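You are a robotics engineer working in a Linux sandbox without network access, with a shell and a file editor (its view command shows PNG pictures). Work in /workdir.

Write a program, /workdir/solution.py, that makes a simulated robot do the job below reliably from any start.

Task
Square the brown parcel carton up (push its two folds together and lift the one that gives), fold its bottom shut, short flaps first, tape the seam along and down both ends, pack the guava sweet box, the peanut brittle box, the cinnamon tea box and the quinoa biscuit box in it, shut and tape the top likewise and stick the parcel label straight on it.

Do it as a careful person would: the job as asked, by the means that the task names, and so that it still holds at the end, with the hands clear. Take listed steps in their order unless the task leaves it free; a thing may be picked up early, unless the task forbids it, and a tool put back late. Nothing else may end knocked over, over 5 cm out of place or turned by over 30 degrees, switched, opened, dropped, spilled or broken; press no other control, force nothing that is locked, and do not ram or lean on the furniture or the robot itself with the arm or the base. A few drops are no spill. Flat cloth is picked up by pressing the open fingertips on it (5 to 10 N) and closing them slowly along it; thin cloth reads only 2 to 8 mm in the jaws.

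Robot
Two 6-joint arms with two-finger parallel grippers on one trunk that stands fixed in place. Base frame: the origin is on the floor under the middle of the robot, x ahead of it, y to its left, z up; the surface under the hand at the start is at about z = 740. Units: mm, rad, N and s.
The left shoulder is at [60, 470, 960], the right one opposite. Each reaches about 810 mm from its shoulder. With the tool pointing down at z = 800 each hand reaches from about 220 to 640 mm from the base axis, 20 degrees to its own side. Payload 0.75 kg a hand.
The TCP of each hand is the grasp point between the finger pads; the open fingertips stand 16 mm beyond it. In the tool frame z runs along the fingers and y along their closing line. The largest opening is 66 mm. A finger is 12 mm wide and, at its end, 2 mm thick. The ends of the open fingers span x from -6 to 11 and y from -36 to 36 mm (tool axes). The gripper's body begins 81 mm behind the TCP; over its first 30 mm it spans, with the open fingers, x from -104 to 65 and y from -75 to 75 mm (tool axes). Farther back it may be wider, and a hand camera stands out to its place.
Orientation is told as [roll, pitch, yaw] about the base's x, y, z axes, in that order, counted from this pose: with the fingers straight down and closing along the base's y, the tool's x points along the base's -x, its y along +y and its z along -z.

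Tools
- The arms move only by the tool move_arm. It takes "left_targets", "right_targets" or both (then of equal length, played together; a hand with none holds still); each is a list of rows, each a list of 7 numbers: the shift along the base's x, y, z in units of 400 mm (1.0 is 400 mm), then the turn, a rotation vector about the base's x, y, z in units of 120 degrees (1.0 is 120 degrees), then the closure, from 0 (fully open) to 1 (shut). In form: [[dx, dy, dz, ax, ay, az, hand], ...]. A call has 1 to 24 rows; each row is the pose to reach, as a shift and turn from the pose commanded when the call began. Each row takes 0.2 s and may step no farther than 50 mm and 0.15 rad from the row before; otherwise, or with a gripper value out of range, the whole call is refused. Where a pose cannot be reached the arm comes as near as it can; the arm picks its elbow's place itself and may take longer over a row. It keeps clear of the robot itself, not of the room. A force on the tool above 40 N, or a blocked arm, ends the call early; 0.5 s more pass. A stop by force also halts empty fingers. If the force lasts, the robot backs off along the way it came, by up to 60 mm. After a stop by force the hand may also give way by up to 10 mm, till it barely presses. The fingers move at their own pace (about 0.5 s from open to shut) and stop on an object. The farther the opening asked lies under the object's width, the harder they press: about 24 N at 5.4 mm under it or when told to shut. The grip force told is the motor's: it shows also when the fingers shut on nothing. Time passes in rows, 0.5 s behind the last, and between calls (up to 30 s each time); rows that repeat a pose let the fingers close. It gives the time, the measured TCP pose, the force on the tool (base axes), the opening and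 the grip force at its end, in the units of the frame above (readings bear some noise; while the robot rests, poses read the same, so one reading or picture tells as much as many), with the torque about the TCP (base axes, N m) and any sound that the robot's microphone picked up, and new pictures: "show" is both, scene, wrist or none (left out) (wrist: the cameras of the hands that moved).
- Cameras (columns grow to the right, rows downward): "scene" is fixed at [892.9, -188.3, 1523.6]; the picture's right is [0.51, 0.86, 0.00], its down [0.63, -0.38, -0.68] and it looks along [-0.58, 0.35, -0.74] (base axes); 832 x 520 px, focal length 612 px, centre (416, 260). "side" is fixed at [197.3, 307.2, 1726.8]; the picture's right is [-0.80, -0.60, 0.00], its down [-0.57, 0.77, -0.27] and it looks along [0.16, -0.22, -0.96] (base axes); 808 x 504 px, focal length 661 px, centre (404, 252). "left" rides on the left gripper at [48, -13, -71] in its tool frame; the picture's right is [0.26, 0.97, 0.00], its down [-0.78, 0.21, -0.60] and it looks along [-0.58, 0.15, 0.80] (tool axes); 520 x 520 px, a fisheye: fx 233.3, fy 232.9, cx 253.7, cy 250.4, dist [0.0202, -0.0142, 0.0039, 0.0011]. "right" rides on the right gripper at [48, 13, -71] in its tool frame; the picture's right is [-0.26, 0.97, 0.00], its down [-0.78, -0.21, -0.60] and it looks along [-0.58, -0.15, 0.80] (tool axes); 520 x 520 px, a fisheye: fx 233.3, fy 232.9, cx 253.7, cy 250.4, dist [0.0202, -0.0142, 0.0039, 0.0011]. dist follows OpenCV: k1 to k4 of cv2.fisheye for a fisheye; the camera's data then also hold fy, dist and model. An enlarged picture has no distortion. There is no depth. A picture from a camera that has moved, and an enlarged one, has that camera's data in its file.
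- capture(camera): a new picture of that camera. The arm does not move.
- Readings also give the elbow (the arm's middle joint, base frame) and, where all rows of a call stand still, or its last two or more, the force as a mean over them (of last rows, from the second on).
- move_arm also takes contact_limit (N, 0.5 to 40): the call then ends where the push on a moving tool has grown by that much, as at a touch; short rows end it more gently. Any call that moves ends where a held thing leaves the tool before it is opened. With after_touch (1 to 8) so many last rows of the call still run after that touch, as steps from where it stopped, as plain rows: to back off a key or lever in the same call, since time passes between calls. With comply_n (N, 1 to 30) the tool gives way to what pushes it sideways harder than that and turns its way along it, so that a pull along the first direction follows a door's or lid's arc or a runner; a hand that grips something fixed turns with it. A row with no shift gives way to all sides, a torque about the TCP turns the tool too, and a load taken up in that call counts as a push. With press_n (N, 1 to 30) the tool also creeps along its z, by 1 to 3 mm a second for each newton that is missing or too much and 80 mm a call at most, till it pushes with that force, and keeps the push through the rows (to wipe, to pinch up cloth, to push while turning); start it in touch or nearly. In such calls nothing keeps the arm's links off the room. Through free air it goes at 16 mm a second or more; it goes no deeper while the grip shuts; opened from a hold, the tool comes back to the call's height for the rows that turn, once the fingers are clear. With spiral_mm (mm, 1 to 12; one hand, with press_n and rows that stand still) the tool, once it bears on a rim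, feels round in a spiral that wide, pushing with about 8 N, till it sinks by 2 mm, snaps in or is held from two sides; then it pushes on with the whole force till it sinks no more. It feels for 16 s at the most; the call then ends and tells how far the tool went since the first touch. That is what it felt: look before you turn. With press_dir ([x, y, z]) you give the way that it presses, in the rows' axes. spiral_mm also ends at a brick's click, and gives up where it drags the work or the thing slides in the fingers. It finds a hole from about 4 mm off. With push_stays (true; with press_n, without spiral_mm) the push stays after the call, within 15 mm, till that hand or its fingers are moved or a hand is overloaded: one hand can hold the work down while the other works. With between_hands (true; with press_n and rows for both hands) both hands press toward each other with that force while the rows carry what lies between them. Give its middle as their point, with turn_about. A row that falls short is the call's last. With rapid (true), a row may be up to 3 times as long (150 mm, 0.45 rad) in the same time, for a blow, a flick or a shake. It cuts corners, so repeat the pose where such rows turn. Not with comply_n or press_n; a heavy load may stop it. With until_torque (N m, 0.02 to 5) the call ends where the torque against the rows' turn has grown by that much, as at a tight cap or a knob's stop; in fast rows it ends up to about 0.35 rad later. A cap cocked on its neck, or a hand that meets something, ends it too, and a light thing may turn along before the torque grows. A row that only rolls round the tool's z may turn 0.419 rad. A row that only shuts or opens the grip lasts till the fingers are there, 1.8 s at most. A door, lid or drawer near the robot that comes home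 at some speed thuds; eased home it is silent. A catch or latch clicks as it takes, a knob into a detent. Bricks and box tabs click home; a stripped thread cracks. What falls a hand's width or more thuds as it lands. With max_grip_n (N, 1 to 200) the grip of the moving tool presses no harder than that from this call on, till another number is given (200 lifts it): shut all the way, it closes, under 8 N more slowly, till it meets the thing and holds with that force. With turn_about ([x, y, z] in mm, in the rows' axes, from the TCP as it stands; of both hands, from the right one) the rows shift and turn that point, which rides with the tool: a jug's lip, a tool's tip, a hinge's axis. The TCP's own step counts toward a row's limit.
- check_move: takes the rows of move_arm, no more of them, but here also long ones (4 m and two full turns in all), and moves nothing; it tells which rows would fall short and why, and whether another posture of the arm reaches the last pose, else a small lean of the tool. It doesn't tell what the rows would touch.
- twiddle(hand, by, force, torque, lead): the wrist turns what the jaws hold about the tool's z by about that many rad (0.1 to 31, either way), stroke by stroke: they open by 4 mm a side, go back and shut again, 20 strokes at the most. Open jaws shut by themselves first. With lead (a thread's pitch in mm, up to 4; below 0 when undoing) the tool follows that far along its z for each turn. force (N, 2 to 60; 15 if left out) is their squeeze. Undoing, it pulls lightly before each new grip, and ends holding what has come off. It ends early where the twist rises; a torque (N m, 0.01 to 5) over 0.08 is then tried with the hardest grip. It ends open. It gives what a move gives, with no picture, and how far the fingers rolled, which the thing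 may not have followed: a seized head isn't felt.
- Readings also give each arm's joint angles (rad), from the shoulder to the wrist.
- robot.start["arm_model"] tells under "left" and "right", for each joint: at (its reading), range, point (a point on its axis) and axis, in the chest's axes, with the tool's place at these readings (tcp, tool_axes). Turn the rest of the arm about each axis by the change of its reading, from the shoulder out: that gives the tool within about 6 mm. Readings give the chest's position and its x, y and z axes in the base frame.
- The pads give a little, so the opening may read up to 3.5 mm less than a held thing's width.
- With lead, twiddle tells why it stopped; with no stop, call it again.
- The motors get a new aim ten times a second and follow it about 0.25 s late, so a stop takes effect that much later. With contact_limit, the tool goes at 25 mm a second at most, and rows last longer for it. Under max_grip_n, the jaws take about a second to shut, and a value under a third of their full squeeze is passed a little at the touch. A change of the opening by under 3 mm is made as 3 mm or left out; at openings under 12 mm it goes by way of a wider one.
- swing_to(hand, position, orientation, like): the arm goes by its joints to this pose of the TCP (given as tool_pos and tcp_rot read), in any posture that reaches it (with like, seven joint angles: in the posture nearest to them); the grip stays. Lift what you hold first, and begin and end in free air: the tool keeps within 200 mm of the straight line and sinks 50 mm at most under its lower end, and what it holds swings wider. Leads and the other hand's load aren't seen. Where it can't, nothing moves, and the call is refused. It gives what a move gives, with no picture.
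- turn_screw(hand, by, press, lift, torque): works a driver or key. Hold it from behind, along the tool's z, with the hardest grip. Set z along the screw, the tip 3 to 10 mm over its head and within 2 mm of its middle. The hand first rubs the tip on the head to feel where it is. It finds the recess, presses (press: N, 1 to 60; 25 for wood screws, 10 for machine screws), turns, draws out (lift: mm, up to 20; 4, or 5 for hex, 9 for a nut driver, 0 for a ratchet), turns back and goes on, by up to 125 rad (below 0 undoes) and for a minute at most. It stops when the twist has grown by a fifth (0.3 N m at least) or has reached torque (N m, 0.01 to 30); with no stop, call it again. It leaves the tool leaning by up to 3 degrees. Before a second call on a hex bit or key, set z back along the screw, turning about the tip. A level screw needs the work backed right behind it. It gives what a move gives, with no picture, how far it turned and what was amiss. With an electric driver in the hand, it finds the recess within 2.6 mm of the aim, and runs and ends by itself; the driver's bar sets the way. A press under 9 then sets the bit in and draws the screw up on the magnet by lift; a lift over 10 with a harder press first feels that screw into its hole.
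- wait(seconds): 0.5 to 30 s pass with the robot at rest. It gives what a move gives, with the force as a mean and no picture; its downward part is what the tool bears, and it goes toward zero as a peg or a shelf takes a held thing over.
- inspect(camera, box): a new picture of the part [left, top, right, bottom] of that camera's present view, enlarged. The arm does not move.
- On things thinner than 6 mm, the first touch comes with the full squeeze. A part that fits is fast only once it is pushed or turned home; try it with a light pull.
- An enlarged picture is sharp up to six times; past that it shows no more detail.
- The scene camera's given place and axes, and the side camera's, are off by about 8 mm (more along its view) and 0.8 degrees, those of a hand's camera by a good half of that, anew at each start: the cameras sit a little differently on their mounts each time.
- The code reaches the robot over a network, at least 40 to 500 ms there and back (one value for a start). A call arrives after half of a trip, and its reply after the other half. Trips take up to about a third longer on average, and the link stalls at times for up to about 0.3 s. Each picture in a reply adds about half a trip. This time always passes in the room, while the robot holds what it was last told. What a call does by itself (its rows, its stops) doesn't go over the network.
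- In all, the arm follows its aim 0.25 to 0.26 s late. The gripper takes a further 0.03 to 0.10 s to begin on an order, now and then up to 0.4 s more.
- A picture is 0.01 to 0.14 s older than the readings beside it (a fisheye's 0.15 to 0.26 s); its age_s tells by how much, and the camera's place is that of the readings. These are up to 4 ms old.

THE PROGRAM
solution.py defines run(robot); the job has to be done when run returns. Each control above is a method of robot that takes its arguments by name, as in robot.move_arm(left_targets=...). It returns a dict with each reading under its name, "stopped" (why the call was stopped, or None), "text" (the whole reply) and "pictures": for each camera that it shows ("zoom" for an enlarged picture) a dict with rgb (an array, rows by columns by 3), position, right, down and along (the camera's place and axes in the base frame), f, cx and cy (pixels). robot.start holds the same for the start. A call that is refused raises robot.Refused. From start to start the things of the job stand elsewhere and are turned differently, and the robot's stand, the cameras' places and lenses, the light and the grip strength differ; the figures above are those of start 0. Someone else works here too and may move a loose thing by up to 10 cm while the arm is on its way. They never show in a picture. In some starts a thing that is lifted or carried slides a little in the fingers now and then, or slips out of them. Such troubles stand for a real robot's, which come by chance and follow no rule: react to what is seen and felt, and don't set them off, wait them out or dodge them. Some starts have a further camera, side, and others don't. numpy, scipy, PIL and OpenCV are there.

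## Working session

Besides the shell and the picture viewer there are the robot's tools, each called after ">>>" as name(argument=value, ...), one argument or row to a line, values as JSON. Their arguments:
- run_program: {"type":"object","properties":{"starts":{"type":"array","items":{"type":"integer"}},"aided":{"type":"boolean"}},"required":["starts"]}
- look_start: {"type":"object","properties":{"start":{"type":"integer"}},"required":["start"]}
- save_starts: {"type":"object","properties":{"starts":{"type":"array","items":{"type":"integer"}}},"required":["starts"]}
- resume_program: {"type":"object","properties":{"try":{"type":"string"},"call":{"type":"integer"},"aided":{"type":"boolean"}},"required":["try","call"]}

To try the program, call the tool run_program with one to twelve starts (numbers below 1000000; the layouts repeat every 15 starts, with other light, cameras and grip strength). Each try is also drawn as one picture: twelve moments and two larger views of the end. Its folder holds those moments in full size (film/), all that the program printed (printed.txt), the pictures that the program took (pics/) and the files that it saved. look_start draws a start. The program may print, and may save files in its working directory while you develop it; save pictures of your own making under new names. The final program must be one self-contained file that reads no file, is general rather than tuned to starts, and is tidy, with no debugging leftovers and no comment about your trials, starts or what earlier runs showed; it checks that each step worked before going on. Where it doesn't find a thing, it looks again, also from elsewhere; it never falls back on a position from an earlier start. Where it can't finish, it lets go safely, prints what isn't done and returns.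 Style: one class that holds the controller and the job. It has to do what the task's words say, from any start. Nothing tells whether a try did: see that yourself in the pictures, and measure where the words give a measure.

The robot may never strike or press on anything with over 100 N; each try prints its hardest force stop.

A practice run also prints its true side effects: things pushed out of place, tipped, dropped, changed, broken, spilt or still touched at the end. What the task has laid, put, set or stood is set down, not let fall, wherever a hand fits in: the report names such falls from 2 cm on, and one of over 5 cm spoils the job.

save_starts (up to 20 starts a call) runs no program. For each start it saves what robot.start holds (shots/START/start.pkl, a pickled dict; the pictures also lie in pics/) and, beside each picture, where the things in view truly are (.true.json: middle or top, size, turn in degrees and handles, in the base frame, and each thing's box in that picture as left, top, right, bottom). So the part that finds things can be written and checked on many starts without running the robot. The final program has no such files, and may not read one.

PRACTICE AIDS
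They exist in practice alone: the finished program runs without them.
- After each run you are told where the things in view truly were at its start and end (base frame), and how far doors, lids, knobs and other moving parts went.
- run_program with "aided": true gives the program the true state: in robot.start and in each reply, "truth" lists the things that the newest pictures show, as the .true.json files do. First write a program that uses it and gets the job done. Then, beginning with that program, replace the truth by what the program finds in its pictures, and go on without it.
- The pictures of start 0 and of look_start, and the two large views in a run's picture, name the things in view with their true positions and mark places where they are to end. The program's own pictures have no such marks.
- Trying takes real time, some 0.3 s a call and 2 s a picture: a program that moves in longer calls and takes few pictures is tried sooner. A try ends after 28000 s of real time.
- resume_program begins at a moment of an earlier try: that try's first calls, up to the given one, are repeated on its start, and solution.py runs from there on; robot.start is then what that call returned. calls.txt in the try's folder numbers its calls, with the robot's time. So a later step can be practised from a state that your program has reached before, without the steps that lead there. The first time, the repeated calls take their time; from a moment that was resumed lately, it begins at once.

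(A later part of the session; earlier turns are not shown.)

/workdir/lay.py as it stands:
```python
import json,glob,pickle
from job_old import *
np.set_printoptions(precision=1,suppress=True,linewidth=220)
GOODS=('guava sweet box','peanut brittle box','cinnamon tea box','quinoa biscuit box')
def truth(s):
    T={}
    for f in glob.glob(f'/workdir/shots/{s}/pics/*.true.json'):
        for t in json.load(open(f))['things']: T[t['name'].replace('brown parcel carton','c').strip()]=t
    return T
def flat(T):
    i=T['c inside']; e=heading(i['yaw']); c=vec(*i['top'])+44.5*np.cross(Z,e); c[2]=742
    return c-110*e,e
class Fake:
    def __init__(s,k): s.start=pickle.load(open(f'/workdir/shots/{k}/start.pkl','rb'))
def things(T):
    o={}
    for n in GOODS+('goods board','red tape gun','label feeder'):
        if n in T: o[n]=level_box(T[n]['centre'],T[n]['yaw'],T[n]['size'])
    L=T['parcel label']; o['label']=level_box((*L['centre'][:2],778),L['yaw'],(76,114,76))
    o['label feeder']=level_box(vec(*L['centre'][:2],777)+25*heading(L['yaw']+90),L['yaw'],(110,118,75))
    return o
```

```bash
cd /workdir; cat src/40_tape.py
```

```text
    # ------------------------------------------------------------------ tape

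    def taped(self):
        """Looks at the seam from both ends and tells whether tape covers it and runs down both."""
        shapes = [standing_shape(self.rim, 90, 90, angle, angle) for angle in (90, LONG_REST)]
        if self.locate("carton", shapes) == 1:
            return False
        place, top, ends = self.places["carton"], [], []
        for h in HANDS:
            end = -side_of(h)
            self.watch(h, placed(place, vec(0, 70 * end, self.rim)), 270, place[2] - 90 * end, (45, 58))
            view = self.look(h)
            top.append(self.tape_shows(view, [(y, 2) for y in range(-100, 101, 10)]))
            ends.append(self.tape_shows(view, [(114 * end, -z) for z in (10, 18, 26, 34)]))
        return bool(np.any(top, axis=0).all() and np.all(ends))

    def tape_shows(self, view, spots):
        """For some spots of the seam, whether a band there is deeper in colour than the card, or glares."""
        points = np.array([[[x, y, self.rim + z] for x in range(-60, 61, 6)] for y, z in spots], float)
        pixels = project(view, placed(self.places["carton"], points)).astype(np.float32)
        red, _, blue = cv2.remap(view["rgb"], pixels, None, cv2.INTER_LINEAR).astype(float).transpose(2, 0, 1)
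        depth = np.log((red + 8) / (blue + 8))
        depth -= np.median(np.c_[depth[:, :4], depth[:, -4:]], axis=1)[:, None]
        self.bands = np.minimum(np.abs(depth[:, 8:10].mean(1)), np.abs(depth[:, 11:13].mean(1)))
        return self.bands > 0.1

    def gun_is_over(self):
        """Finds the gun and the way that it points, and tells whether it lies upside down."""
        self.locate("gun", hands=["left"])
        self.watch("left", self.things["gun"][0].centre, 400)
        view, shapes = self.look("left"), [red * vec(end, end, 1) for red in (GUN_RED, GUN_RED_OVER) for end in (1, -1)]
        place, lie = self.fit([view], [self.evidence(view, COLOURS["gun"])], shapes, self.places["gun"])
        over, reversed_ = divmod(lie, 2)
        place = place if over else self.places["gun"]
        self.note("gun", (*place[:2], wrap(place[2] + 180 * reversed_)), GUN_HANDLE - 8 * over * Z)
        return over

    def turn_gun_over(self):
        """Lifts the gun by its handle's end till it hangs, and lays it down at its own place on its other side."""
        place, home = self.places["gun"], self.gun_home[0]

        def lifting(form):
            lean, roll, back = form
            pinch, R = placed(place, vec(-38, 0, 24)), slanted(lean, place[2], roll)
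            top = pinch + 320 * Z + back * unit((self.shoulder("left") - pinch) * vec(1, 1, 0))
            return [Step(pinch + 70 * Z, R, 0.2), Step(pinch, R), Step(top, R), Step(top, slanted(0, place[2], roll))]

        def laying(last):
            return [Step(placed(home, vec(x, 0, z)), slanted(lean, home[2], 180 - form[1])) for x, z, lean in
                    ((20, 340, 0), (40, 330, 42), (40, 270, 42), (-10, 200, 42), (-38, 90, last + 10), (-38, 29, last))]

        form = self.roomiest("left", lifting, product((35, 20, 0, -15, -30, -45), (180, 0), (0, 80)), 10.0, skip=("gun",))[1]
        if form is None:
            raise Trouble("the left hand has no room at the fallen gun")
        steps, landing = lifting(form), self.choose("left", laying, (32, 15, 0), 25.0, skip=("gun", "table"))
        self.travel("left", steps)
        self.confirm("gun", ["left"])
        self.move(steps[1], pace=12, dwell=2, contact_limit=20)
        self.grasp("left", "gun", 16, 27, landing)
        self.places["gun"], self.load["left"] = home, np.array([[0, 0, z, 75] for z in (130, 220)])
        self.holding["left"] = self.holding["left"]._replace(down=Z)
        del self.things["gun"]
        self.move(steps[2:], pace=15, spin=0.08)
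        self.put_back("left")

    def take_gun(self):
        """Takes the gun by its handle; it droops till the handle's end rests on the gripper."""
        def path(form):
            place = self.places["gun"]
            lift = 50 + 194 * np.sin(np.radians(GUN_HOLD[2] - min(form[1], 42)))
            return [Step(placed(place, GUN_GRASP + up * Z), slanted(form[1], place[2] + form[0], 0)) for up in (lift, 0)]

        if self.gun_is_over():
            self.turn_gun_over()
            if self.gun_is_over():
                raise Trouble("the tape gun lies upside down")
        forms = [*product((0, 4, -4, 8, -8), (42, 34, 50, 26)), *product((0, 8, -8), (14, 0, -14))]
        above, grasp = self.choose("left", path, forms, 10.0, skip=("gun",))
        self.travel("left", [above._replace(grip=0.2), grasp])
        self.confirm("gun", ["left"])
        self.move(grasp, pace=12, dwell=2, contact_limit=20)
        self.gun_home = self.gun_home or (self.places["gun"], (above, grasp))
        self.grasp("left", "gun", 16, 27, self.gun_home[1])
        self.places["gun"] = self.gun_home[0]
        self.hold, self.holding["left"] = GUN_HOLD, self.holding["left"]._replace(down=unit((-0.15, 0, 1)))
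        origin, axes = gun_in_hand(self.hold)
        self.load["left"] = np.c_[origin + GUN_BALLS[:, :3] @ axes.T, GUN_BALLS[:, 3]]
        del self.things["gun"]
        self.move(above._replace(push=GUN_WEIGHT * Z), pace=12)

    def gun_back(self):
        """Tells whether the gun lies where it was first taken from; brings it there if not."""
        if not self.gun_is_over() and np.linalg.norm(wrap(self.places["gun"] - self.gun_home[0], vec(9e3, 9e3, 360)) * vec(1, 1, 2)) < 35:
            return True
        self.take_gun()
        self.put_back("left")
        return False

    def see_gun(self):
        """Sees by its red hub and handle how the gun sits in the hand."""
        view = {**self.look("left"), "arms": []}
        red, (p, R) = self.evidence(view, COLOURS["gun"]), view["tool"]

        def merit(hold):
            origin, axes = gun_in_hand(hold)
            return (self.agreement([view], [red], p + (origin + GUN_RED @ axes.T) @ R.T)
                    - 40 * np.sum(((hold - GUN_HOLD) / vec(12, 3, 4, 5)) ** 2))

        self.quality, self.hold = self.climb(merit, self.hold, vec(4, 2, 2, 2), 0.25)
        if self.quality < 6000:
            raise Trouble("the tape gun has shifted in the hand")

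    def roll(self, y, z, slant, force=0.0, normal=Z):
        """The waypoint that has the gun's roller over the seam, its handle slanted to the left by some degrees."""
        origin, axes = gun_in_hand(self.hold)
        gun = turn(Y, np.interp(slant, (-24, -12), (-4, 0))) @ turn(X, -slant) @ np.stack([-Z, -Y, -X], 1)
        return self.touch(vec(0, y, z), gun @ axes.T, GUN_WEIGHT * Z - force * normal, spot=origin + axes @ GUN_ROLLER)

    def tape(self):
        """Runs one strip from the left end over the seam to the right end. Tells whether the tape is on."""
        if self.taped():
            return True
        self.take_gun()
        self.travel("left", [self.roll(215, 62 - self.rim, 40), self.roll(124, -48, 85), self.roll(0, 14, 10), self.roll(-134, -46, -24)])
        self.see_gun()
        self.tape_right(self.tape_left())
        self.put_back("left")
        return False

    def lift_off(self):
        """The right hand, which has held the top down, lets go."""
        p = self.aimed("right")[0]
        self.move(right=[Step(p + 15 * Z, push=0 * Z), Step(p + vec(-15, -35, 55))], pace=12)
        self.forget("right")

    def tape_left(self):
        """The right hand holds both flaps down; the roller runs up the left end and on to the middle.
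        Tells the height at which it runs."""
        def path(way):
            return [self.touch(vec(0, y, z), slanted(lean, way, 0), -force * Z, grip)
                    for y, z, lean, force, grip in ((-103, 97, 58, 0, 0.05), (-76, 56, 60, 0, 0.05), (-66, 37, 62, 2, 0.05),
                                                    (-62, 20, 64, 4, 0.2), (-58, 2, 66, 18, 0.3))]

        down = self.choose("right", path, (90, 82, 74, 65), 4.0, skip=("carton", "left"))
        self.travel("right", down)
        self.move(right=down[1], pace=15)
        self.move(right=down[2:], pace=6, dwell=2)
        if self.lag("right")[2] > 12:
            raise Trouble("the flaps do not go down")
        self.move([self.roll(180, -46, 65), self.roll(145, -46, 85)], pace=20, dwell=1)
        self.see_gun()
        backing = 4 * heading(self.places["carton"][2] + 90) - 18 * Z
        self.move([self.roll(128, -46, 85), self.roll(123, -46, 85, 7, Y)], [Step(), Step(push=backing)], pace=4, dwell=2)
        self.move(self.roll(123, 7, 85, 7, Y), pace=4, dwell=1)
        self.move([self.roll(134, 10, 85), self.roll(128, 24, 60), self.roll(102, 24, 30)], Step(push=-12 * Z), pace=12, dwell=1)
        self.see_gun()
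        self.move(self.roll(100, 14, 30, 7), pace=4, dwell=2)
        height = 13 + np.clip(self.lag("left")[2], -6, 6)
        self.move([self.roll(y, height, slant, 8) for y, slant in ((100, 30), (70, 18), (18, 18))], pace=8, spin=0.06, dwell=1)
        self.note("carton", self.places["carton"], standing_shape(self.rim, 90, 90, 90, 90))
        self.lift_off()
        return height

    def tape_right(self, height):
        """The right hand holds the near flap; the roller runs on along the seam, then up the right end."""
        def twist():
            return vec(*self.reading["left_wrist_torque"]) @ self.pose("left")[1][:, 2]

        def path(way):
            return [self.touch(vec(back - 58, back - 75, up), slanted(58, way, 35), -force * Z, 0.7)
                    for back, up, force in ((-15, 52, 0), (0, 16, 0), (0, 4, 12))]

        down = self.choose("right", path, (48, 52, 56), 4.0, skip=("carton", "left"))
        self.travel("right", down)
        self.move(right=down[1:], pace=7, dwell=2)
        self.move([self.roll(-90, height, 18, 8), self.roll(-120, height, 18, 8)], pace=6, dwell=2)
        self.move([self.roll(-124, 26, 10), self.roll(-135, 22, -12)], pace=8, dwell=1)
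        self.see_gun()
        self.move([self.roll(-140, -13, -24), self.roll(-134, -46, -24)], pace=12, dwell=1)
        free, y = twist(), -110.0
        self.move(self.roll(y, -46, -24, 8, -Y), pace=3, dwell=1)
        for z in (-46, -46, -34, -22, -10, 0, 7):
            y += np.clip(3.5 * (5 - (free - twist()) / 0.1), -4, 6)
            self.move(self.roll(y, z, -24, 8, -Y), pace=3, dwell=1)
        self.move([self.roll(-132, 9, -24), self.roll(-122, 32, -10)], pace=6)
        self.move([self.roll(-40, 50, 5), self.roll(120, 60, 20), self.roll(215, 50, 30),
                   self.roll(215, 62 - self.rim, 40)], pace=20)
        self.lift_off()
```

```bash
cd /workdir; cat src/00_head.py
```

```text
"""Square, tape, pack, close and label a parcel carton with two arms.

Lengths are mm, forces N and angles rad unless a name or a docstring says degrees.
A pose is a pair (position, rotation matrix) in the base frame.
"""
import re
from collections import namedtuple
from contextlib import suppress
from itertools import groupby, product
from operator import itemgetter

import cv2
import numpy as np
from scipy import ndimage
from scipy.sparse import csgraph
from scipy.spatial.transform import Rotation

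HANDS = ("left", "right")
X, Y, Z = np.eye(3)
DOWN = np.diag([-1.0, 1.0, -1.0])
TABLE = 740.0

# Arm: link lengths, joint ranges and the stiffness of the joint servos (N mm / rad).
UPPER_ARM = np.array([59.55, 0.0, 300.0])
UPPER_LENGTH = float(np.linalg.norm(UPPER_ARM))
STRAIGHT = float(np.arctan2(UPPER_ARM[0], UPPER_ARM[2]))
FOREARM, HAND_LENGTH, FINGERTIP = 300.0, 199.8, 16.0
JOINT_RANGE = np.array([[-3.05, 3.05], [-1.81, 1.22], [0.04, 3.10],
                        [-3.05, 3.05], [-1.83, 2.19], [-3.05, 3.05]])
STIFFNESS = np.array([86.0, 330.0, 220.0, 48.0, 105.0, 30.0]) * 1e3
# Bent less than this, the wrist is so straight that poses no longer tell its two rolls apart.
LEAST_BEND = 0.15
# The arm's weight, lumped at elbow, wrist and tool; the share of it that sags each joint and that
# comes back as friction; and the joints' friction without load (N mm).
WEIGHTS = np.array([8.0, 7.7, 3.7])
SAG, DRAG, FRICTION = np.array([[0, 0.9, 0.5, 0.4, 0.4, 0], [0, 0.42, 0, 0, 0, 0], [130, 1400, 1600, 100, 450, 80]])
OPEN, SHUT = 0.0, 1.0
TIP = np.array([3.0, 0.0, FINGERTIP])
# Balls that enclose a finger (beside its pad) and the rest of the hand: x, y, z in the tool frame, radius.
FINGER_BALLS = np.array([[3, 1, 13, 4], [3, 3, 5, 7], [2, 7, -8, 10], [1, 10, -20, 13], [1, 14, -33, 16],
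                         [0, 18, -56, 22]], float)
HAND_BALLS = np.array([[x, y, -87, 21] for x in (-7, 7) for y in (-58, -29, 29, 58)]
                      + [[0, 73, -72, 7], [0, -73, -72, 7], [0, 0, -115, 38], [0, 0, -155, 34], [0, 0, -200, 34],
                         [50, 0, -75, 18], [-45, 0, -125, 20], [-82, 0, -125, 32]], float)

CAMERA = np.array([48.0, 0.0, -71.0])
# Poses to look from at the start: x, y, z, lean, the way it leans and the hand's turn about the upright (degrees).
TOUR = {"left": [(330, 330, 1060, 0, 0, 0), (400, 600, 930, 0, 0, 0), (330, 560, 960, 35, -70, -40),
                 (420, 430, 930, 25, 180, -100), (470, 280, 900, 20, -60, -130), (400, 150, 920, 40, -70, -60),
                 (480, 200, 900, 30, 0, 10), (440, 380, 920, 25, 80, 80), (340, 250, 1000, 10, 180, 30)],
        "right": [(330, -260, 1040, 0, 0, 0), (350, -130, 920, 0, 0, 0), (440, -100, 930, 35, 40, 60),
                  (480, -200, 900, 20, 100, 130), (400, -280, 900, 30, 90, 90), (330, -330, 930, 20, 180, 30),
                  (450, -260, 900, 25, -40, -50), (400, -180, 900, 15, 180, -20), (330, -200, 1000, 15, 60, 40)]}

GOODS = {"guava sweet box": (80, 50, 38), "peanut brittle box": (75, 45, 35),
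         "cinnamon tea box": (70, 50, 40), "quinoa biscuit box": (80, 45, 36)}
BOARD, CARTON_FLOOR = 9.0, 8.0
# How the left hand may hold a box that it packs: its lean (degrees), the end it faces and its shift from the middle.
PACKING_FORMS = ((10, 1, 12), (10, -1, 12))
# Hue and its tolerance (degrees) and least saturation; the label is white.
COLOURS = {"carton": (38, 17, 0.2), "gun": (0, 13, 0.3), "label": None,
           "guava sweet box": (324, 20, 0.17), "peanut brittle box": (34, 14, 0.45),
           "cinnamon tea box": (105, 30, 0.3), "quinoa biscuit box": (214, 20, 0.3)}

# Carton: x runs across the seam, away from the robot, and y along it, to the left.
# A place is (x, y, degrees). STATION is where both hands reach all flaps and both ends of the seam.
STATION = np.array([415.0, 258.0, -12.0])
PACKING = np.array([430.0, 328.0, -12.0])
FLAPS = {"left": (0, 1), "right": (0, -1), "far": (1, 0), "near": (-1, 0)}
FLAP = 76.0
# How far the carton moves to the right as it opens.
DRIFT = 25.0
UPRIGHT, INVERTED = 103.0, 177.0
# Angle of a flap (degrees), how far from its crease a fingertip pushes it, and the force a long flap takes.
FLAP_ARC = ((0, 62, 2), (10, 61, 6), (20, 60, 7), (30, 58, 6), (45, 56, 5), (60, 53, 4), (75, 51, 3), (90, 49, 3))
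# Angle of a long flap that is led by its corner, and the force on it across and down.
BEND_ARC = ((0, 0, 12), (10, 4, 13), (20, 5, 12), (30, 3, 11), (45, 1, 9), (60, 0, 7), (72, 0, 8))
# Where the creased flaps come to rest (degrees).
SHORT_REST, LONG_REST = 73, 50

# Tape gun: x runs from the middle of the handle toward the roller, z along the roll's axle.
GUN_GRASP, GUN_HUB, GUN_ROLLER = np.array([[36, 0, 29], [124, 28, 55], [230, -32, 29]])
GUN_BALLS = np.array([[151, 28, 29, 34], [97, 28, 29, 34], [124, 55, 29, 34], [124, 1, 29, 34], [230, -32, 41, 17],
                      [230, -32, 17, 17], [190, -9, 29, 30]], float)
# How it hangs in the hand: the grasp's shift along x and z, and its droop and twist (degrees).
GUN_HOLD = np.array([-4.0, -2.0, 53.0, 0.0])
GUN_WEIGHT = 3.5
# The label's height on its feeder, and how far from the seam its middle is to lie.
LABEL_HEIGHT, LABEL_SPOT = 75.0, -33.0

Step = namedtuple("Step", "p R grip push joints", defaults=(None,) * 5)
Step.__doc__ = """A waypoint of one hand. None keeps the last value; push is the force that the hand is
to exert there; with joints (True or a posture) the way there is straight in joint space."""

Box = namedtuple("Box", "centre axes half")

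Held = namedtuple("Held", "name width least down origin")
Held.__doc__ = """A thing in a hand: the opening it reads and under which it is gone, the way that is down
for it in the tool frame, and the waypoints it was taken by."""

Trouble = RuntimeError
first = itemgetter(0)


def vec(*values):
    return np.array(values, float)


def unit(v):
    v = np.asarray(v, float)
    return v / np.linalg.norm(v, axis=-1, keepdims=True)


def turn(axis, degrees):
    return Rotation.from_rotvec(unit(axis) * np.radians(degrees)).as_matrix()


def rotvec(R):
    return Rotation.from_matrix(R).as_rotvec()


def from_rotvec(v):
    return Rotation.from_rotvec(v).as_matrix()


def heading(degrees):
    return vec(np.cos(np.radians(degrees)), np.sin(np.radians(degrees)), 0.0)


def bearing(v):
    return float(np.degrees(np.arctan2(v[1], v[0])))


def wrap(degrees, period=360.0):
    return (degrees + period / 2) % period - period / 2


def leaning(toward, degrees):
    """The direction that leans from straight down toward a level direction."""
    return unit(toward) * np.sin(np.radians(degrees)) - Z * np.cos(np.radians(degrees))


def tool_axes(z, x=None, y=None):
    """The tool orientation with the fingers along z and its x or y as near as can be to the one given."""
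    z = unit(z)
    if x is not None:
        x = unit(x - z * (z @ x))
        return np.stack([x, np.cross(z, x), z], 1)
    y = unit(y - z * (z @ y))
    return np.stack([np.cross(y, z), y, z], 1)


def slanted(lean, way, roll):
    """The tool orientation that leans toward a bearing; with no roll the camera is on the upper side."""
    return turn(Z, way) @ turn(Y, -lean) @ turn(Z, roll + 180) @ DOWN


def about(axis, angle):
    c, s = np.cos(angle), np.sin(angle)
    R = np.eye(3)
    i, j = (axis + 1) % 3, (axis + 2) % 3
    R[i, i], R[i, j], R[j, i], R[j, j] = c, -s, s, c
    return R


def side_of(hand):
    return -1.0 if hand == "left" else 1.0


def within_range(q, margin=0.0):
    return q is not None and bool(np.all(q > JOINT_RANGE[:, 0] + margin) and np.all(q < JOINT_RANGE[:, 1] - margin))


def joint_way(a, b, fractions):
    return [a + (b - a) * f for f in fractions]


def shortest_way(postures, free):
    """The shortest chain from the first posture to the second whose legs are all free; None if none is found."""
    postures, checked = np.array(postures), set()
    cost = np.linalg.norm((postures[:, None] - postures) * vec(2, 2, 1.5, 1, 1, 0.5), axis=2) + 0.2
    for _ in range(1500):
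        following, chain = csgraph.dijkstra(cost, indices=1, return_predecessors=True)[1], [0]
        if following[0] < 0:
            break
        while chain[-1] != 1:
            chain.append(following[chain[-1]])
        for i, j in zip(chain, chain[1:]):
            if (i, j) not in checked and not free(postures[i], postures[j]):
                cost[i, j] = cost[j, i] = np.inf
                break
            checked.add((i, j))
        else:
            return list(postures[chain])
    return None


def reaching(point, R, spot=TIP, **more):
    """The waypoint that brings a spot of the tool frame, the fingertips unless told, to a point."""
    return Step(point - R @ spot, R, **more)


def level_box(centre, yaw, size):
    return Box(np.asarray(centre, float), turn(Z, yaw), np.asarray(size, float) / 2)


def distance_to(boxes, points):
    """How far each of some points is from the nearest of some boxes; less than 0 inside one."""
    d = np.array([np.abs((points - box.centre) @ box.axes) - box.half for box in boxes])
    return (np.linalg.norm(np.maximum(d, 0), axis=-1) + np.minimum(d.max(-1), 0)).min(0)


def project(view, points):
    """Pixel coordinates (pixel middles at whole numbers) of points in a view."""
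    d = (np.asarray(points, float) - view["p"]) @ view["R"]
    if view["dist"] is None:
        scale = 1 / np.maximum(d[..., 2], 1e-6)
    else:
        r = np.hypot(d[..., 0], d[..., 1]) + 1e-9
        angle = np.arctan2(r, d[..., 2])
        scale = angle * np.polyval([*view["dist"][::-1], 1.0], np.minimum(angle, 1.7) ** 2) / r
    return view["centre"] + view["focal"] * d[..., :2] * scale[..., None]


def camera_rays(view, pixels):
    """Unit rays through pixels, in the camera's own axes."""
    m = (np.asarray(pixels, float) - view["centre"]) / view["focal"]
    if view["dist"] is None:
        return unit(np.concatenate([m, np.ones_like(m[..., :1])], -1))
    r = np.linalg.norm(m, axis=-1, keepdims=True) + 1e-9
    angle = r
    for _ in range(8):
        angle = r / np.polyval([*view["dist"][::-1], 1.0], angle ** 2)
    return np.concatenate([np.sin(angle) * m / r, np.cos(angle)], -1)


def placed(place, points):
    """Points of a thing's own frame, whose origin is on the table, in the base frame."""
    return vec(place[0], place[1], TABLE) + points @ about(2, np.radians(place[2])).T


def bounds(place, shape):
    """The upright box that encloses a shape and reaches down to the table."""
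    low, high = shape.min((0, 1)) * vec(1, 1, 0), shape.max((0, 1))
    return level_box(placed(place, (low + high) / 2), place[2], high - low)


def sheet(corner, side, other):
    """The outline of a parallelogram. A shape is an array of such outlines."""
    f = np.linspace(0, 1, 6, endpoint=False)[:, None]
    return corner + np.vstack([f * side, side + f * other, other + (1 - f) * side, (1 - f) * other])


def block(low, high):
    low, high = vec(*low), vec(*high)
    edges = np.diag(high - low)
    return np.array([sheet(corner, sign * edges[i - 1], sign * edges[i - 2])
                     for i in range(3) for corner, sign in ((low, 1), (high, -1))])


def tube_shape(angle, length=253.0):
    """The carton lying, with its walls at an angle (degrees); cut short, its far end is shut."""
    c, s = np.cos(np.radians(angle)), np.sin(np.radians(angle))
    corner, floor, wall, out = vec(-126.5, 110 + 75 * c, 4), -220 * Y, vec(0, -150 * c, 150 * s), vec(0, 4 * s, 4 * c)
    return np.array([sheet(corner + shift - side / 70, length * X, side * 36 / 35) for shift, side in
                     ((-4 * Z, floor), (wall + 4 * Z, floor), (out, wall), (floor - out, wall))]
                    + [sheet(corner + length * X, wall, floor)] * (length < 253))


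def on_flap(flap, angle, radius, along=0.0):
    """A point of a flap's outer face, from the middle of the rim, and that face's normal."""
    out = vec(*FLAPS[flap], 0)
    c, s = np.cos(np.radians(angle)), np.sin(np.radians(angle))
    crease = out * vec(77, 112, 0) - 3.5 * abs(out[1]) * Z + along * np.abs(np.cross(Z, out))
    normal = c * out + s * Z
    return crease + radius * (c * Z - s * out) + 2 * normal, normal


def standing_shape(height, left, right, far, near):
    """The carton standing, with the angles (degrees) of its upper flaps."""
    faces = list(block((-79, -114, 0), (79, 114, height)))
    for flap, angle in zip(FLAPS, (left, right, far, near)):
        half = 74 if flap in HANDS else 110
        corner, edge, end = (on_flap(flap, angle, *where)[0] for where in ((0, -half), (FLAP, -half), (0, half)))
        faces.append(sheet(corner + height * Z, edge - corner, end - corner))
    return np.array(faces)


def goods_shape(name, foot):
    length, width, height = GOODS[name]
    return block((-length / 2, -width / 2, foot), (length / 2, width / 2, foot + height))


def label_shape(height):
    return sheet(vec(-57, -38, height), 114 * X, 76 * Y)[None]


def gun_in_hand(hold):
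    """The gun's origin and axes in the tool frame."""
    axes = turn(Y, -hold[2]) @ turn(X, 180) @ turn(Z, hold[3])
    return -axes @ (GUN_GRASP + vec(hold[0], 0, hold[1])), axes


GUN_HANDLE = block((-64, -10.5, 15), (64, 10.5, 43.5))
GUN_RED = np.vstack([GUN_HANDLE, [[GUN_HUB + 37.5 * heading(degrees) for degrees in range(0, 360, 15)]]])
# Upside down, its handle lies lower, and its plate hides most of the hub.
GUN_RED_OVER = np.vstack([GUN_HANDLE - 8 * Z, np.maximum(GUN_RED[-1:], vec(0, 44, 0)) * vec(1, -1, 1)])
BULK = {"gun": [GUN_HANDLE, block((64, -26, 0), (180, 82, 58)), block((170, -45, 0), (243, 20, 58))],
        "label": [label_shape(LABEL_HEIGHT), block((-37, -59, 0), (89, 59, LABEL_HEIGHT + 2))]}
```

```bash
cd /workdir; cat src/15_sight.py src/20_survey.py src/60_run.py
```

```text
    # ------------------------------------------------------------------ finding things

    def unhidden(self, view):
        """The rays of a view's pixels in the base frame, and which pixels the arms leave free."""
        if "free" not in view:
            rows, columns = view["rgb"].shape[:2]
            pixels = np.stack(np.meshgrid(np.arange(columns), np.arange(rows)), -1)
            rays = (camera_rays(view, pixels) @ view["R"].T).astype(np.float32)
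            free = (np.linalg.norm(pixels - view["centre"], axis=-1) < 1.1 * view["focal"][0])
            for hand, q, grip in view["arms"]:
                for *centre, radius in self.balls(hand, q + self.zero[hand], grip, loaded=hand != view["hand"]):
                    way = centre - view["p"]
                    distance = np.linalg.norm(way)
                    if distance > radius + 22:
                        free &= rays @ way.astype(np.float32) < np.sqrt(distance ** 2 - (radius + 2) ** 2)
            view["rays"], view["free"] = rays, free
        return view["rays"], view["free"]

    def balance(self, hand, views):
        """Takes a camera's colour cast from the grey table, the coolest of the common colours on it."""
        spots = np.stack(np.meshgrid(np.arange(350, 600, 10.0), np.arange(-500, 800, 10.0), TABLE), -1).reshape(-1, 3)
        colours = []
        for view in views:
            columns, rows = np.clip(project(view, spots), 0, len(view["rgb"]) - 1).astype(int).T
            colours += [c / c.mean() for c in view["rgb"][rows, columns][self.unhidden(view)[1][rows, columns]]
                        if 60 < c.min() and c.max() < 235]
        colours.sort(key=lambda c: c[0] / c[2])
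        self.tint[hand] = np.median(colours[len(colours) // 10:len(colours) * 4 // 10], 0)

    def evidence(self, view, colour):
        """For each pixel, how far it speaks for (up to 1) or against (down to -1) a colour; glare says nothing."""
        rgb, free = cv2.GaussianBlur(view["rgb"].astype(np.float32), (0, 0), 0.7), self.unhidden(view)[1]
        if colour is None:
            white = max(215.0, np.percentile(rgb.min(2)[free], 99.7))
            return np.clip((rgb.min(2) - white + 30) / 10, -1, 1) * free
        cast = 1 + (self.tint[view["hand"]] - 1) * np.clip((255 - rgb) / 90, 0, 1)
        hue, saturation, value = cv2.split(cv2.cvtColor((rgb / cast).astype(np.float32), cv2.COLOR_RGB2HSV))
        match = np.minimum((colour[1] - np.abs(wrap(hue - colour[0]))) / 4, (saturation - colour[2]) / 0.1)
        return np.clip(match, np.clip((rgb.min(2) - 220) / 20, -1, 0), 1) * np.clip((value - 20) / 25, 0, 1) * free

    def learn(self, view, faces):
        """The same, from the colours that a view has just inside and just outside the outline of some faces."""
        mask, free = self.silhouette(view, faces), self.unhidden(view)[1]
        depth = cv2.distanceTransform(mask, cv2.DIST_L2, 3) - cv2.distanceTransform(1 - mask, cv2.DIST_L2, 3)
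        bins = (np.sqrt(view["rgb"] / 256) * 32).astype(int) @ (1024, 32, 1)
        inside, outside = (ndimage.gaussian_filter(np.bincount(bins[zone & free], minlength=32 ** 3)
                                                   .reshape(32, 32, 32) / (np.sum(zone & free) + 50), 0.7).ravel()
                           for zone in ((depth > 2) & (depth < 40), (depth < -2) & (depth > -18)))
        return ((inside - outside) / (inside + outside + 1e-4))[bins].astype(np.float32) * free

    @staticmethod
    def silhouette(view, faces):
        mask = np.zeros(view["rgb"].shape[:2], np.uint8)
        for face in np.round(16 * np.clip(project(view, faces), -500, 1000)).astype(np.int32):
            cv2.fillPoly(mask, [face], 1, shift=4)
        return mask

    def agreement(self, views, maps, faces):
        """The evidence inside the silhouettes of some faces."""
        masks = (self.silhouette(view, faces) for view in views)
        return sum(cv2.mean(evidence, mask)[0] * cv2.countNonZero(mask) for evidence, mask in zip(maps, masks))

    def sharpness(self, views, maps, faces):
        """How clearly the outline of some faces shows: 1 at best, 0 or less where it doesn't."""
        contrast, length = 0.0, 150.0
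        for view, evidence in zip(views, maps):
            mask, brush = self.silhouette(view, faces), np.ones((9, 9), np.uint8)
            band = 2.0 * mask - cv2.erode(mask, brush) - cv2.dilate(mask, brush)
            contrast, length = contrast + (band * evidence).sum(), length + np.abs(band * evidence).sum()
        return contrast / length

    @staticmethod
    def climb(merit, start, steps, finest):
        """The nearest maximum of a function, by trying steps that are halved in turn."""
        best, steps = (merit(start), start), np.diag(steps)
        while steps[0, 0] >= finest:
            before = best[0]
            for step in steps:
                best = max([best] + [(merit(x), x) for x in (best[1] + step, best[1] - step)], key=first)
            if best[0] <= before:
                steps = steps / 2
        return best

    def search(self, views, maps, shape, near, radius):
        """The place in a circle at which a shape fits best, as seen from above."""
        cell, reach = 5.0, np.linalg.norm(shape[..., :2], axis=-1).max() + 20
        half, count = int(reach / cell), int((radius + reach) / cell)
        x, y = np.meshgrid(*(c + cell * np.arange(-count, count + 1) for c in near[:2]))
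        plane = np.stack([x, y, np.full_like(x, TABLE + shape[..., 2].max())], -1)
        seen = [cv2.remap(evidence, project(view, plane).astype(np.float32), None, cv2.INTER_LINEAR)
                for view, evidence in zip(views, maps)]
        above = sum(seen) / (sum(map(np.abs, seen)) + 0.5)
        allowed, found = np.hypot(x - near[0], y - near[1]) <= radius, []
        for yaw in range(-90, 90, 9):
            template = np.zeros((2 * half + 1,) * 2, np.uint8)
            for face in np.round(placed((0, 0, yaw), shape)[..., :2] / cell + half).astype(np.int32):
                cv2.fillPoly(template, [face], 1)
            ring = cv2.dilate(template, np.ones((7, 7), np.uint8)) - template
            score = cv2.filter2D(above, -1, template / template.sum() - 0.6 * ring / ring.sum()) - 9 * ~allowed
            found.append((score.max(), x.flat[score.argmax()], y.flat[score.argmax()], yaw))
        return vec(*max(found)[1:])

    def fit(self, views, maps, shapes, start):
        """Where one of some shapes agrees best with the evidence, and which.
        A plain block's top counts threefold, since its sides may be shaded or printed otherwise."""
        def merit(faces):
            return self.agreement(views, maps, faces) + (2 * self.agreement(views, maps, faces[-1:]) if len(faces) == 6 else 0)

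        return max(((*self.climb(lambda place: merit(placed(place, shape)), start, vec(4, 4, 2), 0.25), index)
                    for index, shape in enumerate(shapes)), key=first)[1:]

    def refine(self, views, maps, shapes, place, index=0):
        """Fits anew, also with the colours that a shape has at a place, and tells how clearly its outline shows."""
        learnt = [self.learn(view, placed(place, shapes[index])) for view in views]
        place, index = self.fit(views, [a + b for a, b in zip(learnt, maps)], shapes, place)
        return place, index, self.sharpness(views, learnt, placed(place, shapes[index]))

    def find(self, name, views, shapes, radius=130.0):
        """Finds a thing around its noted place and tells which of some shapes it has; None if it doesn't show."""
        maps, near = [self.evidence(view, COLOURS[name]) for view in views], self.places[name]
        found = [(near, None, 0.45)]
        for start in (near, self.search(views, maps, self.shapes[name], near, radius)):
            place, index = self.fit(views, maps, shapes, start)
            faces = placed(place, shapes[index])
            self.share = (self.agreement(views, [np.maximum(evidence, 0) for evidence in maps], faces)
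                          / (self.agreement(views, [np.abs(evidence) for evidence in maps], faces) + 200))
            if self.share > 0.2:
                found.append(self.refine(views, maps, shapes, place, index))
        place, index, self.quality = max(found, key=itemgetter(2))
        if index is None:
            return None
        self.note(name, vec(*place[:2], near[2] + wrap(place[2] - near[2], 180)), shapes[index])
        return index

    def note(self, name, place, shape):
        self.places[name], self.shapes[name] = vec(*place), shape
        self.things[name] = [bounds(place, part) for part in BULK.get(name, [shape])]

    def watch(self, hand, target, distance=330.0, way=None, leans=(25, 40, 55, 10)):
        """Takes a hand to where its camera sees a point well."""
        way = bearing(target - self.shoulder(hand)) if way is None else way

        def path(form):
            R = slanted(form[1], way + form[0], 180)
            return [reaching(target - form[2] * R[:, 2], R, CAMERA, grip=OPEN)]

        forms = product((0, 20, -20, 45, -45), leans, (distance, distance + 60))
        self.travel(hand, self.choose(hand, path, forms, 25.0, grip=OPEN, fingers=True))

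    def locate(self, name, shapes=None, hands=HANDS, again=2):
        """Looks for a thing, from other sides and farther off if need be, and tells which shape it has.
        If it shows far from where it was looked for, it is looked at again."""
        target, near = self.things[name][0].centre, 180 + 0.9 * np.linalg.norm(self.things[name][0].half)
        for swing, farther in ((0, 0), (35, 70), (-35, 70), (0, 170)):
            for h in hands:
                self.watch(h, target, near + farther, bearing(target - self.shoulder(h)) + swing)
            index = self.find(name, [self.look(h) for h in hands], shapes or [self.shapes[name]], 130 + 2 * farther)
            if index is not None:
                far = np.linalg.norm(self.things[name][0].centre - target) > 60
                return self.locate(name, shapes, hands, again - 1) if far and again else index
        raise Trouble(f"the {name} cannot be found")

    def confirm(self, name, hands):
        """A last look from close by, which tells a thing's place. Raises Trouble if it seems to have moved,
        unless it seemed just so before and has been found in the old place since."""
        place, shape, views = self.places[name], self.shapes[name], [self.look(h) for h in hands]
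        lost, seen = self.find(name, views, [shape]) is None, self.places[name]
        before, now = placed(place, shape), placed(seen, shape)
        if not lost and np.abs(now - before).max() <= 4 + 0.07 * np.abs(shape).max():
            self.note(name, place, shape)
            return seen
        maps = [self.evidence(view, COLOURS[name]) for view in views]
        if lost or self.agreement(views, maps, before) < 0.93 * self.agreement(views, maps, now):
            last, self.doubt = self.doubt, np.r_[place[:2], seen[:2]]
            if np.any(np.abs(self.doubt - last) > vec(6, 6, 20, 20)):
                raise Trouble(f"the {name} seems to have moved")
        self.note(name, place, shape)
        return place

    # ------------------------------------------------------------------ survey

    def tour(self):
        """Looks at the table with both hands from many sides and calibrates on those pictures."""
        self.move(*(Step(vec(330, -300 * side_of(h), 1040), DOWN, joints=True) for h in HANDS))
        for h in HANDS:
            self.sync(h)
        views = []
        for pair in zip(*TOUR.values()):
            self.move(*(Step(vec(x, y, z), turn(np.cross(heading(way), Z), lean) @ turn(Z, spin) @ DOWN, joints=True)
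                        for x, y, z, lean, way, spin in pair), dwell=2)
            views += [self.look(h) for h in HANDS]
        if self.calibrate(views) < 300:
            raise Trouble("the cameras' pictures do not fit together")
        for h in HANDS:
            self.aim[h] = self.aim[h] + self.zero[h]
            self.balance(h, [view for view in views if view["hand"] == h])
        return views

    def survey(self):
        """Finds all things of the job."""
        views = self.tour()
        wanted = [("carton", tube_shape(2), 200, "left"), ("gun", GUN_HANDLE, 500, "left"),
                  ("label", label_shape(LABEL_HEIGHT), 0, "right")]
        for name, shape, y, hand in wanted + [(name, goods_shape(name, BOARD), -130, "right") for name in GOODS]:
            self.note(name, (440, y, 0), shape)
            if self.find(name, views, [shape], 330) is None:
                self.locate(name, hands=[hand])
        self.keep_off(max(625.0, 15 + placed(self.places["carton"], self.shapes["carton"])[..., 0].max()))
        places = np.array([self.places[name] for name in GOODS])
        yaw = bearing(sum(heading(2 * place[2]) for place in places)) / 2
        self.note("board", (*places[:, :2].mean(0), yaw), block((-110, -85, 0), (110, 85, BOARD)))
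        self.table_edge = min(placed(place, self.shapes[name])[..., 0].min() for name, place in self.places.items())
        return True

    def free_space(self, name, place, shape):
        """How far a shape at a place stays from all other things."""
        points = placed(place, shape).reshape(-1, 3)
        return min(distance_to(boxes, points).min() for other, boxes in self.things.items()
                   if other not in (name, "table"))

    # ------------------------------------------------------------------ the job

    def grasp(self, hand, name, least, most, origin=None, **options):
        self.move(**{hand: Step(grip=SHUT)}, dwell=6, **options)
        if not least <= self.width(hand) <= most:
            raise Trouble(f"the {hand} hand has missed the {name}")
        self.holding[hand] = Held(name, self.width(hand), least, -self.aimed(hand)[1][2], origin)
        if origin:
            self.forget(hand)

    def release(self, hand, grip):
        self.holding.pop(hand, None)
        self.load[hand] = np.zeros((0, 4))
        self.move(**{hand: Step(grip=grip)}, dwell=3, max_grip_n=200)
        self.forget(hand)

    def lose(self, hand):
        """Notes that a thing has fallen from a hand; it is to be looked for under that hand, which rises clear."""
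        held, self.load[hand], p = self.holding.pop(hand), np.zeros((0, 4)), self.pose(hand)[0]
        if held.origin:
            self.note(held.name, (*p[:2], self.places[held.name][2]), self.shapes[held.name])
            with suppress(Trouble):
                self.move(**{hand: Step(vec(*p[:2], max(p[2], TABLE + 210)), push=0 * Z)}, pace=20)
        self.forget(hand)

    def put_back(self, hand):
        """Sets what a hand holds down where it was taken."""
        name, width, _, _, origin = self.holding[hand]
        *way, grasp = (step._replace(grip=None) for step in origin)
        self.travel(hand, [*way, grasp])
        self.move(**{hand: way}, pace=15, spin=0.08)
        self.move(**{hand: grasp._replace(p=grasp.p + Z, push=0 * Z)}, pace=6, dwell=2)
        self.release(hand, max(OPEN, 1 - (width + 24) / 66))
        self.move(**{hand: way[-1]}, pace=15)
        self.note(name, self.places[name], self.shapes[name])

    def make_way(self, hand):
        self.travel(hand, [Step(vec(300, -400 * side_of(hand), 1100), DOWN, None if hand in self.holding else OPEN)])

    def withdraw(self):
        """After a mishap: the hands go back the way they came, and put back what they still hold."""
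        if self.has("left", "gun"):
            self.put_back("left")
        trail, self.trail = self.trail, []
        self.holding = {h: held for h, held in self.holding.items() if held.origin or held.name == "label"}
        for rows in reversed(trail):
            for h, path in rows.items():
                grips = np.minimum.accumulate([self.grip[h]] + [self.grip[h] if h in self.holding else grip
                                                                for _, grip, _ in path[::-1]])
                rows[h] = [(q, grip, push) for (q, _, push), grip in zip(path[::-1], grips[1:])]
            try:
                self.play_all({h: path + path[-1:] * 2 for h, path in rows.items()}, {})
            finally:
                self.trail = []
        for h, held in list(self.holding.items()):
            if held.origin:
                self.put_back(h)

    def until(self, step, tries):
        """Repeats a step till it tells that its work is done."""
        reason, mishaps = "it does not come out right", 0
        while tries > 0 and mishaps < 7:
            try:
                if self.upset:
                    self.withdraw()
                self.upset = False
                if step():
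                    return
                tries -= 1
            except Trouble as trouble:
                reason, mishaps, self.upset = str(trouble), mishaps + 1, True
                self.mishap()
        raise Trouble(reason)

    def mishap(self):
        pass

    def steps(self):
        """What has to be done, the step that does it and how often that may be taken."""
        def shut(end):
            return [(f"fold the {end}'s short flaps", self.fold_short, 6),
                    *((f"crease the {end}'s {h} flap", lambda h=h: self.crease_short(h), 3) for h in HANDS),
                    (f"fold the {end}'s long flaps", self.fold_long, 6), (f"tape the {end}", self.tape, 5),
                    ("put the tape gun back", self.gun_back, 3)]

        return [("find the things", self.survey, 2), ("square the carton", self.square, 10),
                ("stand it bottom up", lambda: self.stand_up(tube_shape(84), INVERTED, STATION), 5), *shut("bottom"),
                ("lay it on its side", self.tip_over, 4),
                ("stand it upright", lambda: self.stand_up(tube_shape(90, 179.0), UPRIGHT, PACKING), 5),
                *((f"pack the {name}", lambda name=name: self.pack(name), 8) for name in GOODS), *shut("top"),
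                ("take the label", self.take_label, 3), ("lay it on the top", self.lay_label, 1),
                ("stick it on straight", self.press_label, 2)]

    def work(self):
        steps = self.steps()
        for done, (what, step, tries) in enumerate(steps):
            try:
                self.until(step, tries)
            except Trouble as trouble:
                print(f"Could not {what}, since {trouble}.")
                if step != self.gun_back:
                    print("Not done:", "; ".join(what for what, *_ in steps[done:]))
                    break
        self.finish()

    def let_go(self, hand):
        """Lowers what a hand still holds till it rests on something, and opens the hand."""
        if hand in self.holding:
            p = self.aimed(hand)[0]
            with suppress(Trouble):
                self.move(**{hand: Step(vec(*p[:2], TABLE + 30))}, pace=6, contact_limit=8)
            self.release(hand, OPEN)

    def finish(self):
        """Puts down what is still held and takes the hands clear."""
        with suppress(Trouble):
            self.withdraw()
        for ending, h in product((self.let_go, self.make_way), HANDS):
            with suppress(Trouble):
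                ending(h)


def run(robot):
    ParcelPacker(robot).work()
```

```bash
cd /workdir; cat ev.py dv.py; cat t53.py
```

```text
"""offline re-evaluation of recorded finds"""
from dv import *
import lay
def loadview(dirn,n):
    v,png,st,T=pickle.load(open(f'{dirn}/view{n:04d}.pkl','rb')); v['rgb']=cv2.imdecode(png,1)[...,::-1].copy(); return v,st,T
def mk(st):
    d=ParcelPacker(lay.Fake(0)); d.__dict__.update({k:v for k,v in st.items()}); return d
def loadfind(f):
    name,ns,shapes,radius,st,T,who=pickle.load(open(f,'rb')); d=mk(st)
    return d,name,[d.place(loadview(os.path.dirname(f),n)[0]) for n in ns],shapes,radius,T,who
def overlay(d,views,faces,out,maps=None,truth=None):
    ims=[]
    for i,v in enumerate(views):
        im=v['rgb'][...,::-1].copy()
        for F,c in((truth,(255,0,0)),(faces,(0,255,0))):
            if F is not None: cv2.drawContours(im,cv2.findContours(d.silhouette(v,F),cv2.RETR_LIST,cv2.CHAIN_APPROX_NONE)[0],-1,c,1)
        ims.append(im)
        if maps: ims.append(cv2.cvtColor((127+127*maps[i]).astype(np.uint8),cv2.COLOR_GRAY2BGR))
    cv2.imwrite(out,np.hstack(ims))
def jl(dn):
    f=open(dn+'/jl.pkl','rb'); L=[]
    while True:
        try: L.append(pickle.load(f))
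        except EOFError: return L
def laststate(dn,before=9999):
    n=max(int(f[-8:-4]) for f in glob.glob(dn+'/view*.pkl') if int(f[-8:-4])<=before); return mk(loadview(dn,n)[1])
"""dev wrapper: logging, checkpoints, truth"""
import sys,time,pickle,os,glob,copy,traceback
sys.path.insert(0,'/workdir')
from job import *
np.set_printoptions(precision=1,suppress=True,linewidth=220)
DRY=bool(os.environ.get('DRY'))
NOCK=('robot','t0','T','strict')
def true_place(T,name):
    if name=='gun':
        g=T.get('red tape gun'); return g and vec(*(g['centre']+turn(Z,g['yaw'])@vec(-86.5,-17,0))[:2],g['yaw'])
    if name=='label':
        g=T.get('parcel label'); return g and vec(*g['centre'][:2],g['yaw']+90)
    if name in GOODS:
        g=T.get(name); return g and vec(*g['centre'][:2],g['yaw'])
    th=next((T[k]['now'] if 'back' not in k else 180-T[k]['now'] for k in('c left wall','c right wall','c back wall') if k in T),90); t=np.radians(th)
    s=vec(-np.cos(t),np.sin(t),0); o=vec(np.sin(t),np.cos(t),0)
    mid={'front':-75*s-2*Y,'back':75*s+2*Y,'left':110*X+2*o,'right':-110*X-2*o}; m=[];w=[]
    for k,p in mid.items():
        n='c' if k=='front' else f'c {k} wall'
        if n in T: m.append(p); w.append(T[n]['centre'])
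        for e,sg in(('top',1),('bottom',-1)):
            n=f'c {k} {e} flap'
            if n in T: m.append(p+sg*Z*(50.5 if k in('front','back') else 47)); w.append(T[n]['pivot'])
    if len(m)<3: return None
    m=np.array(m); w=np.array(w,float); R=Rotation.align_vectors(w-w.mean(0),m-m.mean(0))[0].as_matrix()
    return vec(*(w.mean(0)-R@m.mean(0))[:2],bearing(R[:,0])-90)
def angles(T):
    g=lambda k:('%.0f'%T[k]['now'] if k in T else '?')
    return f"wall {g('c left wall')}/{g('c right wall')} "+' '.join(e[0]+':'+','.join(g(f'c {w} {e} flap') for w in('left','right','front','back')) for e in('bottom','top'))
class D(ParcelPacker):
    strict=True; probe=True
    def __init__(s,robot,ck=None):
        s.t0=time.time(); s.T={}; s.ncall=0; s.stage=0; super().__init__(robot)
        if ck:
            f=ck if ck.endswith(('.ck','.pkl')) else None
            for g in ([] if f else glob.glob(f'/workdir/runs/*/{ck}*.ck')):
                r=pickle.load(open(g,'rb'))['reading']
                if np.abs(vec(*r['left_tool_pos'],*r['right_tool_pos'])-vec(*robot.start['left_tool_pos'],*robot.start['right_tool_pos'])).max()<.6 and abs(r['clock']-robot.start['clock'])<1.5: f=g
            print('resume',f); st=pickle.load(open(f,'rb')); s.__dict__.update(st[2] if f.endswith('pkl') else st); s.reading=robot.start; s.upset=False
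    def say(s,*a): print(f'{s.ncall:4d}',*a)
    def call(s,name,**a):
        r=super().call(name,**a); s.ncall+=1
        if name!='capture': s.T={}
        for t in r.get('truth') or []: s.T[t['name'].replace('brown parcel carton','c').strip()]=t
        if r.get('stopped'): s.say('!!',r['stopped'])
        heard=[l for l in r.get('text','').split('\n') if 'heard' in l]
        if name=='move_arm':
            with open('moves.txt','a') as f:
                fr=sys._getframe(1)
                while fr.f_code.co_name in('play','play_all','move','call'): fr=fr.f_back
                print(s.ncall,fr.f_code.co_name,fr.f_lineno,*heard,end=' ',file=f)
            s.pending=[h for h in HANDS if h+'_targets' in a]
        return r
    def play(s,rows,options):
        try:
            n=super().play(rows,options)
            if s.probe and 'left' in rows and s.has('left','gun') and np.linalg.norm(s.push['left'][:2])>5 and s.push['left'][1]<0: s.pending2=1
            return n
        finally:
            with open('jl.pkl','ab') as f:
                for h in rows: pickle.dump((s.ncall,h,s.aim[h],s.slack[h],s.push[h],s.trim[h],s.joints(h),len(s.load[h]),sys._getframe(3).f_code.co_name,np.array([r[0] for r in rows[h]])),f)
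            with open('moves.txt','a') as f:
                M=turn(Z,-s.places['carton'][2]) if 'carton' in s.places else np.eye(3); o=placed(s.places.get('carton',(0,0,0)),s.rim*Z)
                for h in rows:
                    p,R=s.pose(h); print('|',h[0],M@(p+R@TIP-o),'lag',M@s.lag(h),'F',M@vec(*s.reading[h+'_wrist_force']),'w',s.width(h),end=' ',file=f)
                print(file=f)
            if s.__dict__.pop('pending2',0): s.peek('wall'); s.say('   ',*(vec(*s.T[k].get('pivot',s.T[k]['centre'])) for k in s.T if 'flap' in k and ('front' in k or 'back' in k)),s.gun_error())
    def look(s,hand):
        v=super().look(hand); v['n']=s.ncall
        ok,png=cv2.imencode('.png',v['rgb'][...,::-1])
        pickle.dump(({k:x for k,x in v.items() if k!='rgb'},png,s.state(),dict(s.T)),open(f'view{s.ncall:04d}.pkl','wb')); return v
    def peek(s,tag,save=False):
        r=s.call('capture',camera='scene'); t=true_place(s.T,'carton'); o=''
        if t is not None:
            M=turn(Z,-t[2])
            for h in HANDS: p,R=s.pose(h); o+=f' {h[0]} {M@(p+R@TIP-placed(t,s.rim*Z))}'
        s.say(tag,t,angles(s.T),o)
        if save: cv2.imwrite(f'{tag}.png',r['pictures']['scene']['rgb'][...,::-1])
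    def state(s): return {k:v for k,v in s.__dict__.items() if k not in NOCK}|{'reading':{k:v for k,v in s.reading.items() if k not in('pictures','truth')}}
    def find(s,name,views,shapes,radius=130.0):
        pickle.dump((name,[v['n'] for v in views],shapes,radius,s.state(),dict(s.T),sys._getframe(1).f_code.co_name),open(f'find{s.ncall:04d}{name[:2]}.pkl','wb'))
        old=s.places[name]; i=super().find(name,views,shapes,radius); t=true_place(s.T,name); e=''
        if t is not None: e=s.places[name]-t; e[2]=wrap(e[2],180)
        s.say(' ',sys._getframe(1).f_code.co_name[:4],name[:6],i,s.places[name],'moved',s.places[name]-old,'err',e,'q%.0f s%.0f'%(100*s.quality,100*s.share),angles(s.T) if name=='carton' and s.T else '')
        return i
    def slide(s,g): s.say('  slide',s.places['carton'],g); super().slide(g)
    def push_folds(s,a,k): s.say('  folds',s.places['carton'],a,k,'rooms %.0f %.0f'%sys._getframe(1).f_locals['rooms']); super().push_folds(a,k)
    def see_gun(s):
        try: super().see_gun()
        finally: s.say('  hold',s.hold,'%.0f'%s.quality,s.gun_error())
    def tape_shows(s,view,end):
        r=super().tape_shows(view,end); s.say('  tape',r.all(),*np.round(100*s.bands).astype(int)); return r
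    def shows_inside(s,name):
        r=super().shows_inside(name); t=true_place(s.T,name); s.say('  inside',name[:6],r,'%.2f'%s.contrast,None if t is None else s.places[name]-t); return r
    def take_label(s):
        s.contrast=None; r=super().take_label(); s.say('  label',s.label_form,r,s.contrast); return r
    def press_label(s):
        r=super().press_label(); t=true_place(s.T,'label'); c=true_place(s.T,'carton')
        s.say('  pressed',r,s.contrast,None if t is None or c is None else (turn(Z,-c[2])@(t-c)*vec(1,1,0)+wrap(t[2]-c[2]-90,180)*Z)); return r
    def gun_error(s):
        g=s.T.get('red tape gun')
        if not g: return '?'
        p,R=s.pose('left'); o,a=gun_in_hand(s.hold); c,h=((R@a).T@(vec(*t)-p-R@o)-m for t,m in((g['centre'],vec(86.5,17,29)),(g['handles'][0],vec(0,0,29))))
        return f'handle {h} centre {c}'
    def mishap(s):
        s.say('TROUBLE',sys.exc_info()[1],[(f.name,f.lineno) for f in traceback.extract_tb(sys.exc_info()[2])][1:4])
        if s.strict and not any(k in str(sys.exc_info()[1]) for k in('moved','not give')): raise StopIteration
    def go(s,last=99):
        steps=s.steps(); what='end'
        try:
            while s.stage<min(len(steps),last):
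                what,step,tries=steps[s.stage]; s.say(f'== {s.stage} {what} t={s.reading["clock"]:.0f}/{time.time()-s.t0:.0f}')
                if not DRY: pickle.dump(s.state(),open(f's{s.stage:02d}_{s.ncall}.ck','wb'))
                try: s.until(step,tries)
                except Trouble as e:
                    if step!=s.gun_back: raise
                    s.say('FAILED (goes on)',what,e)
                s.stage+=1
            if not DRY: pickle.dump(s.state(),open(f's{s.stage:02d}_{s.ncall}.ck','wb'))
        except (Trouble,StopIteration) as e: s.say('FAILED',what,e)
        if not s.strict or s.stage==len(steps): s.finish()
        s.say('END stage',s.stage,f't={s.reading["clock"]:.0f}')
def quiet(robot,ck=None,last=99,strict=True,cls=None):
    """runs with the log in log.txt and only its gist printed"""
    import contextlib
    with open('log.txt','w',buffering=1) as f, contextlib.redirect_stdout(f):
        try: d=(cls or D)(robot,ck); d.strict=strict; d.go(last)
        except Exception: traceback.print_exc(file=f)
    L=open('log.txt').read().split('\n'); print('\n'.join(l[:200] for l in L if any(k in l for k in('TROUBLE','FAILED','END','Error','!!'))))
from ev import *
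ims=[]
for a in sys.argv[1:]:
    k,n=a.split(':'); dn=f'runs/{k}' if '_' in k else f'runs/077_start{k}'
    v,st,T=loadview(dn,int(n)); im=v['rgb'][...,::-1].copy(); cv2.putText(im,a,(5,20),0,.6,(0,255,255),2); ims.append(im)
    print(a,{k[:6]:(np.round(t['centre']).tolist(),t.get('yaw')) for k,t in T.items() if 'box' in k})
while len(ims)%3 and len(ims)>3: ims.append(ims[0]*0)
cv2.imwrite('v/m.png',np.vstack([np.hstack(ims[i:i+3]) for i in range(0,len(ims),3)]))
```

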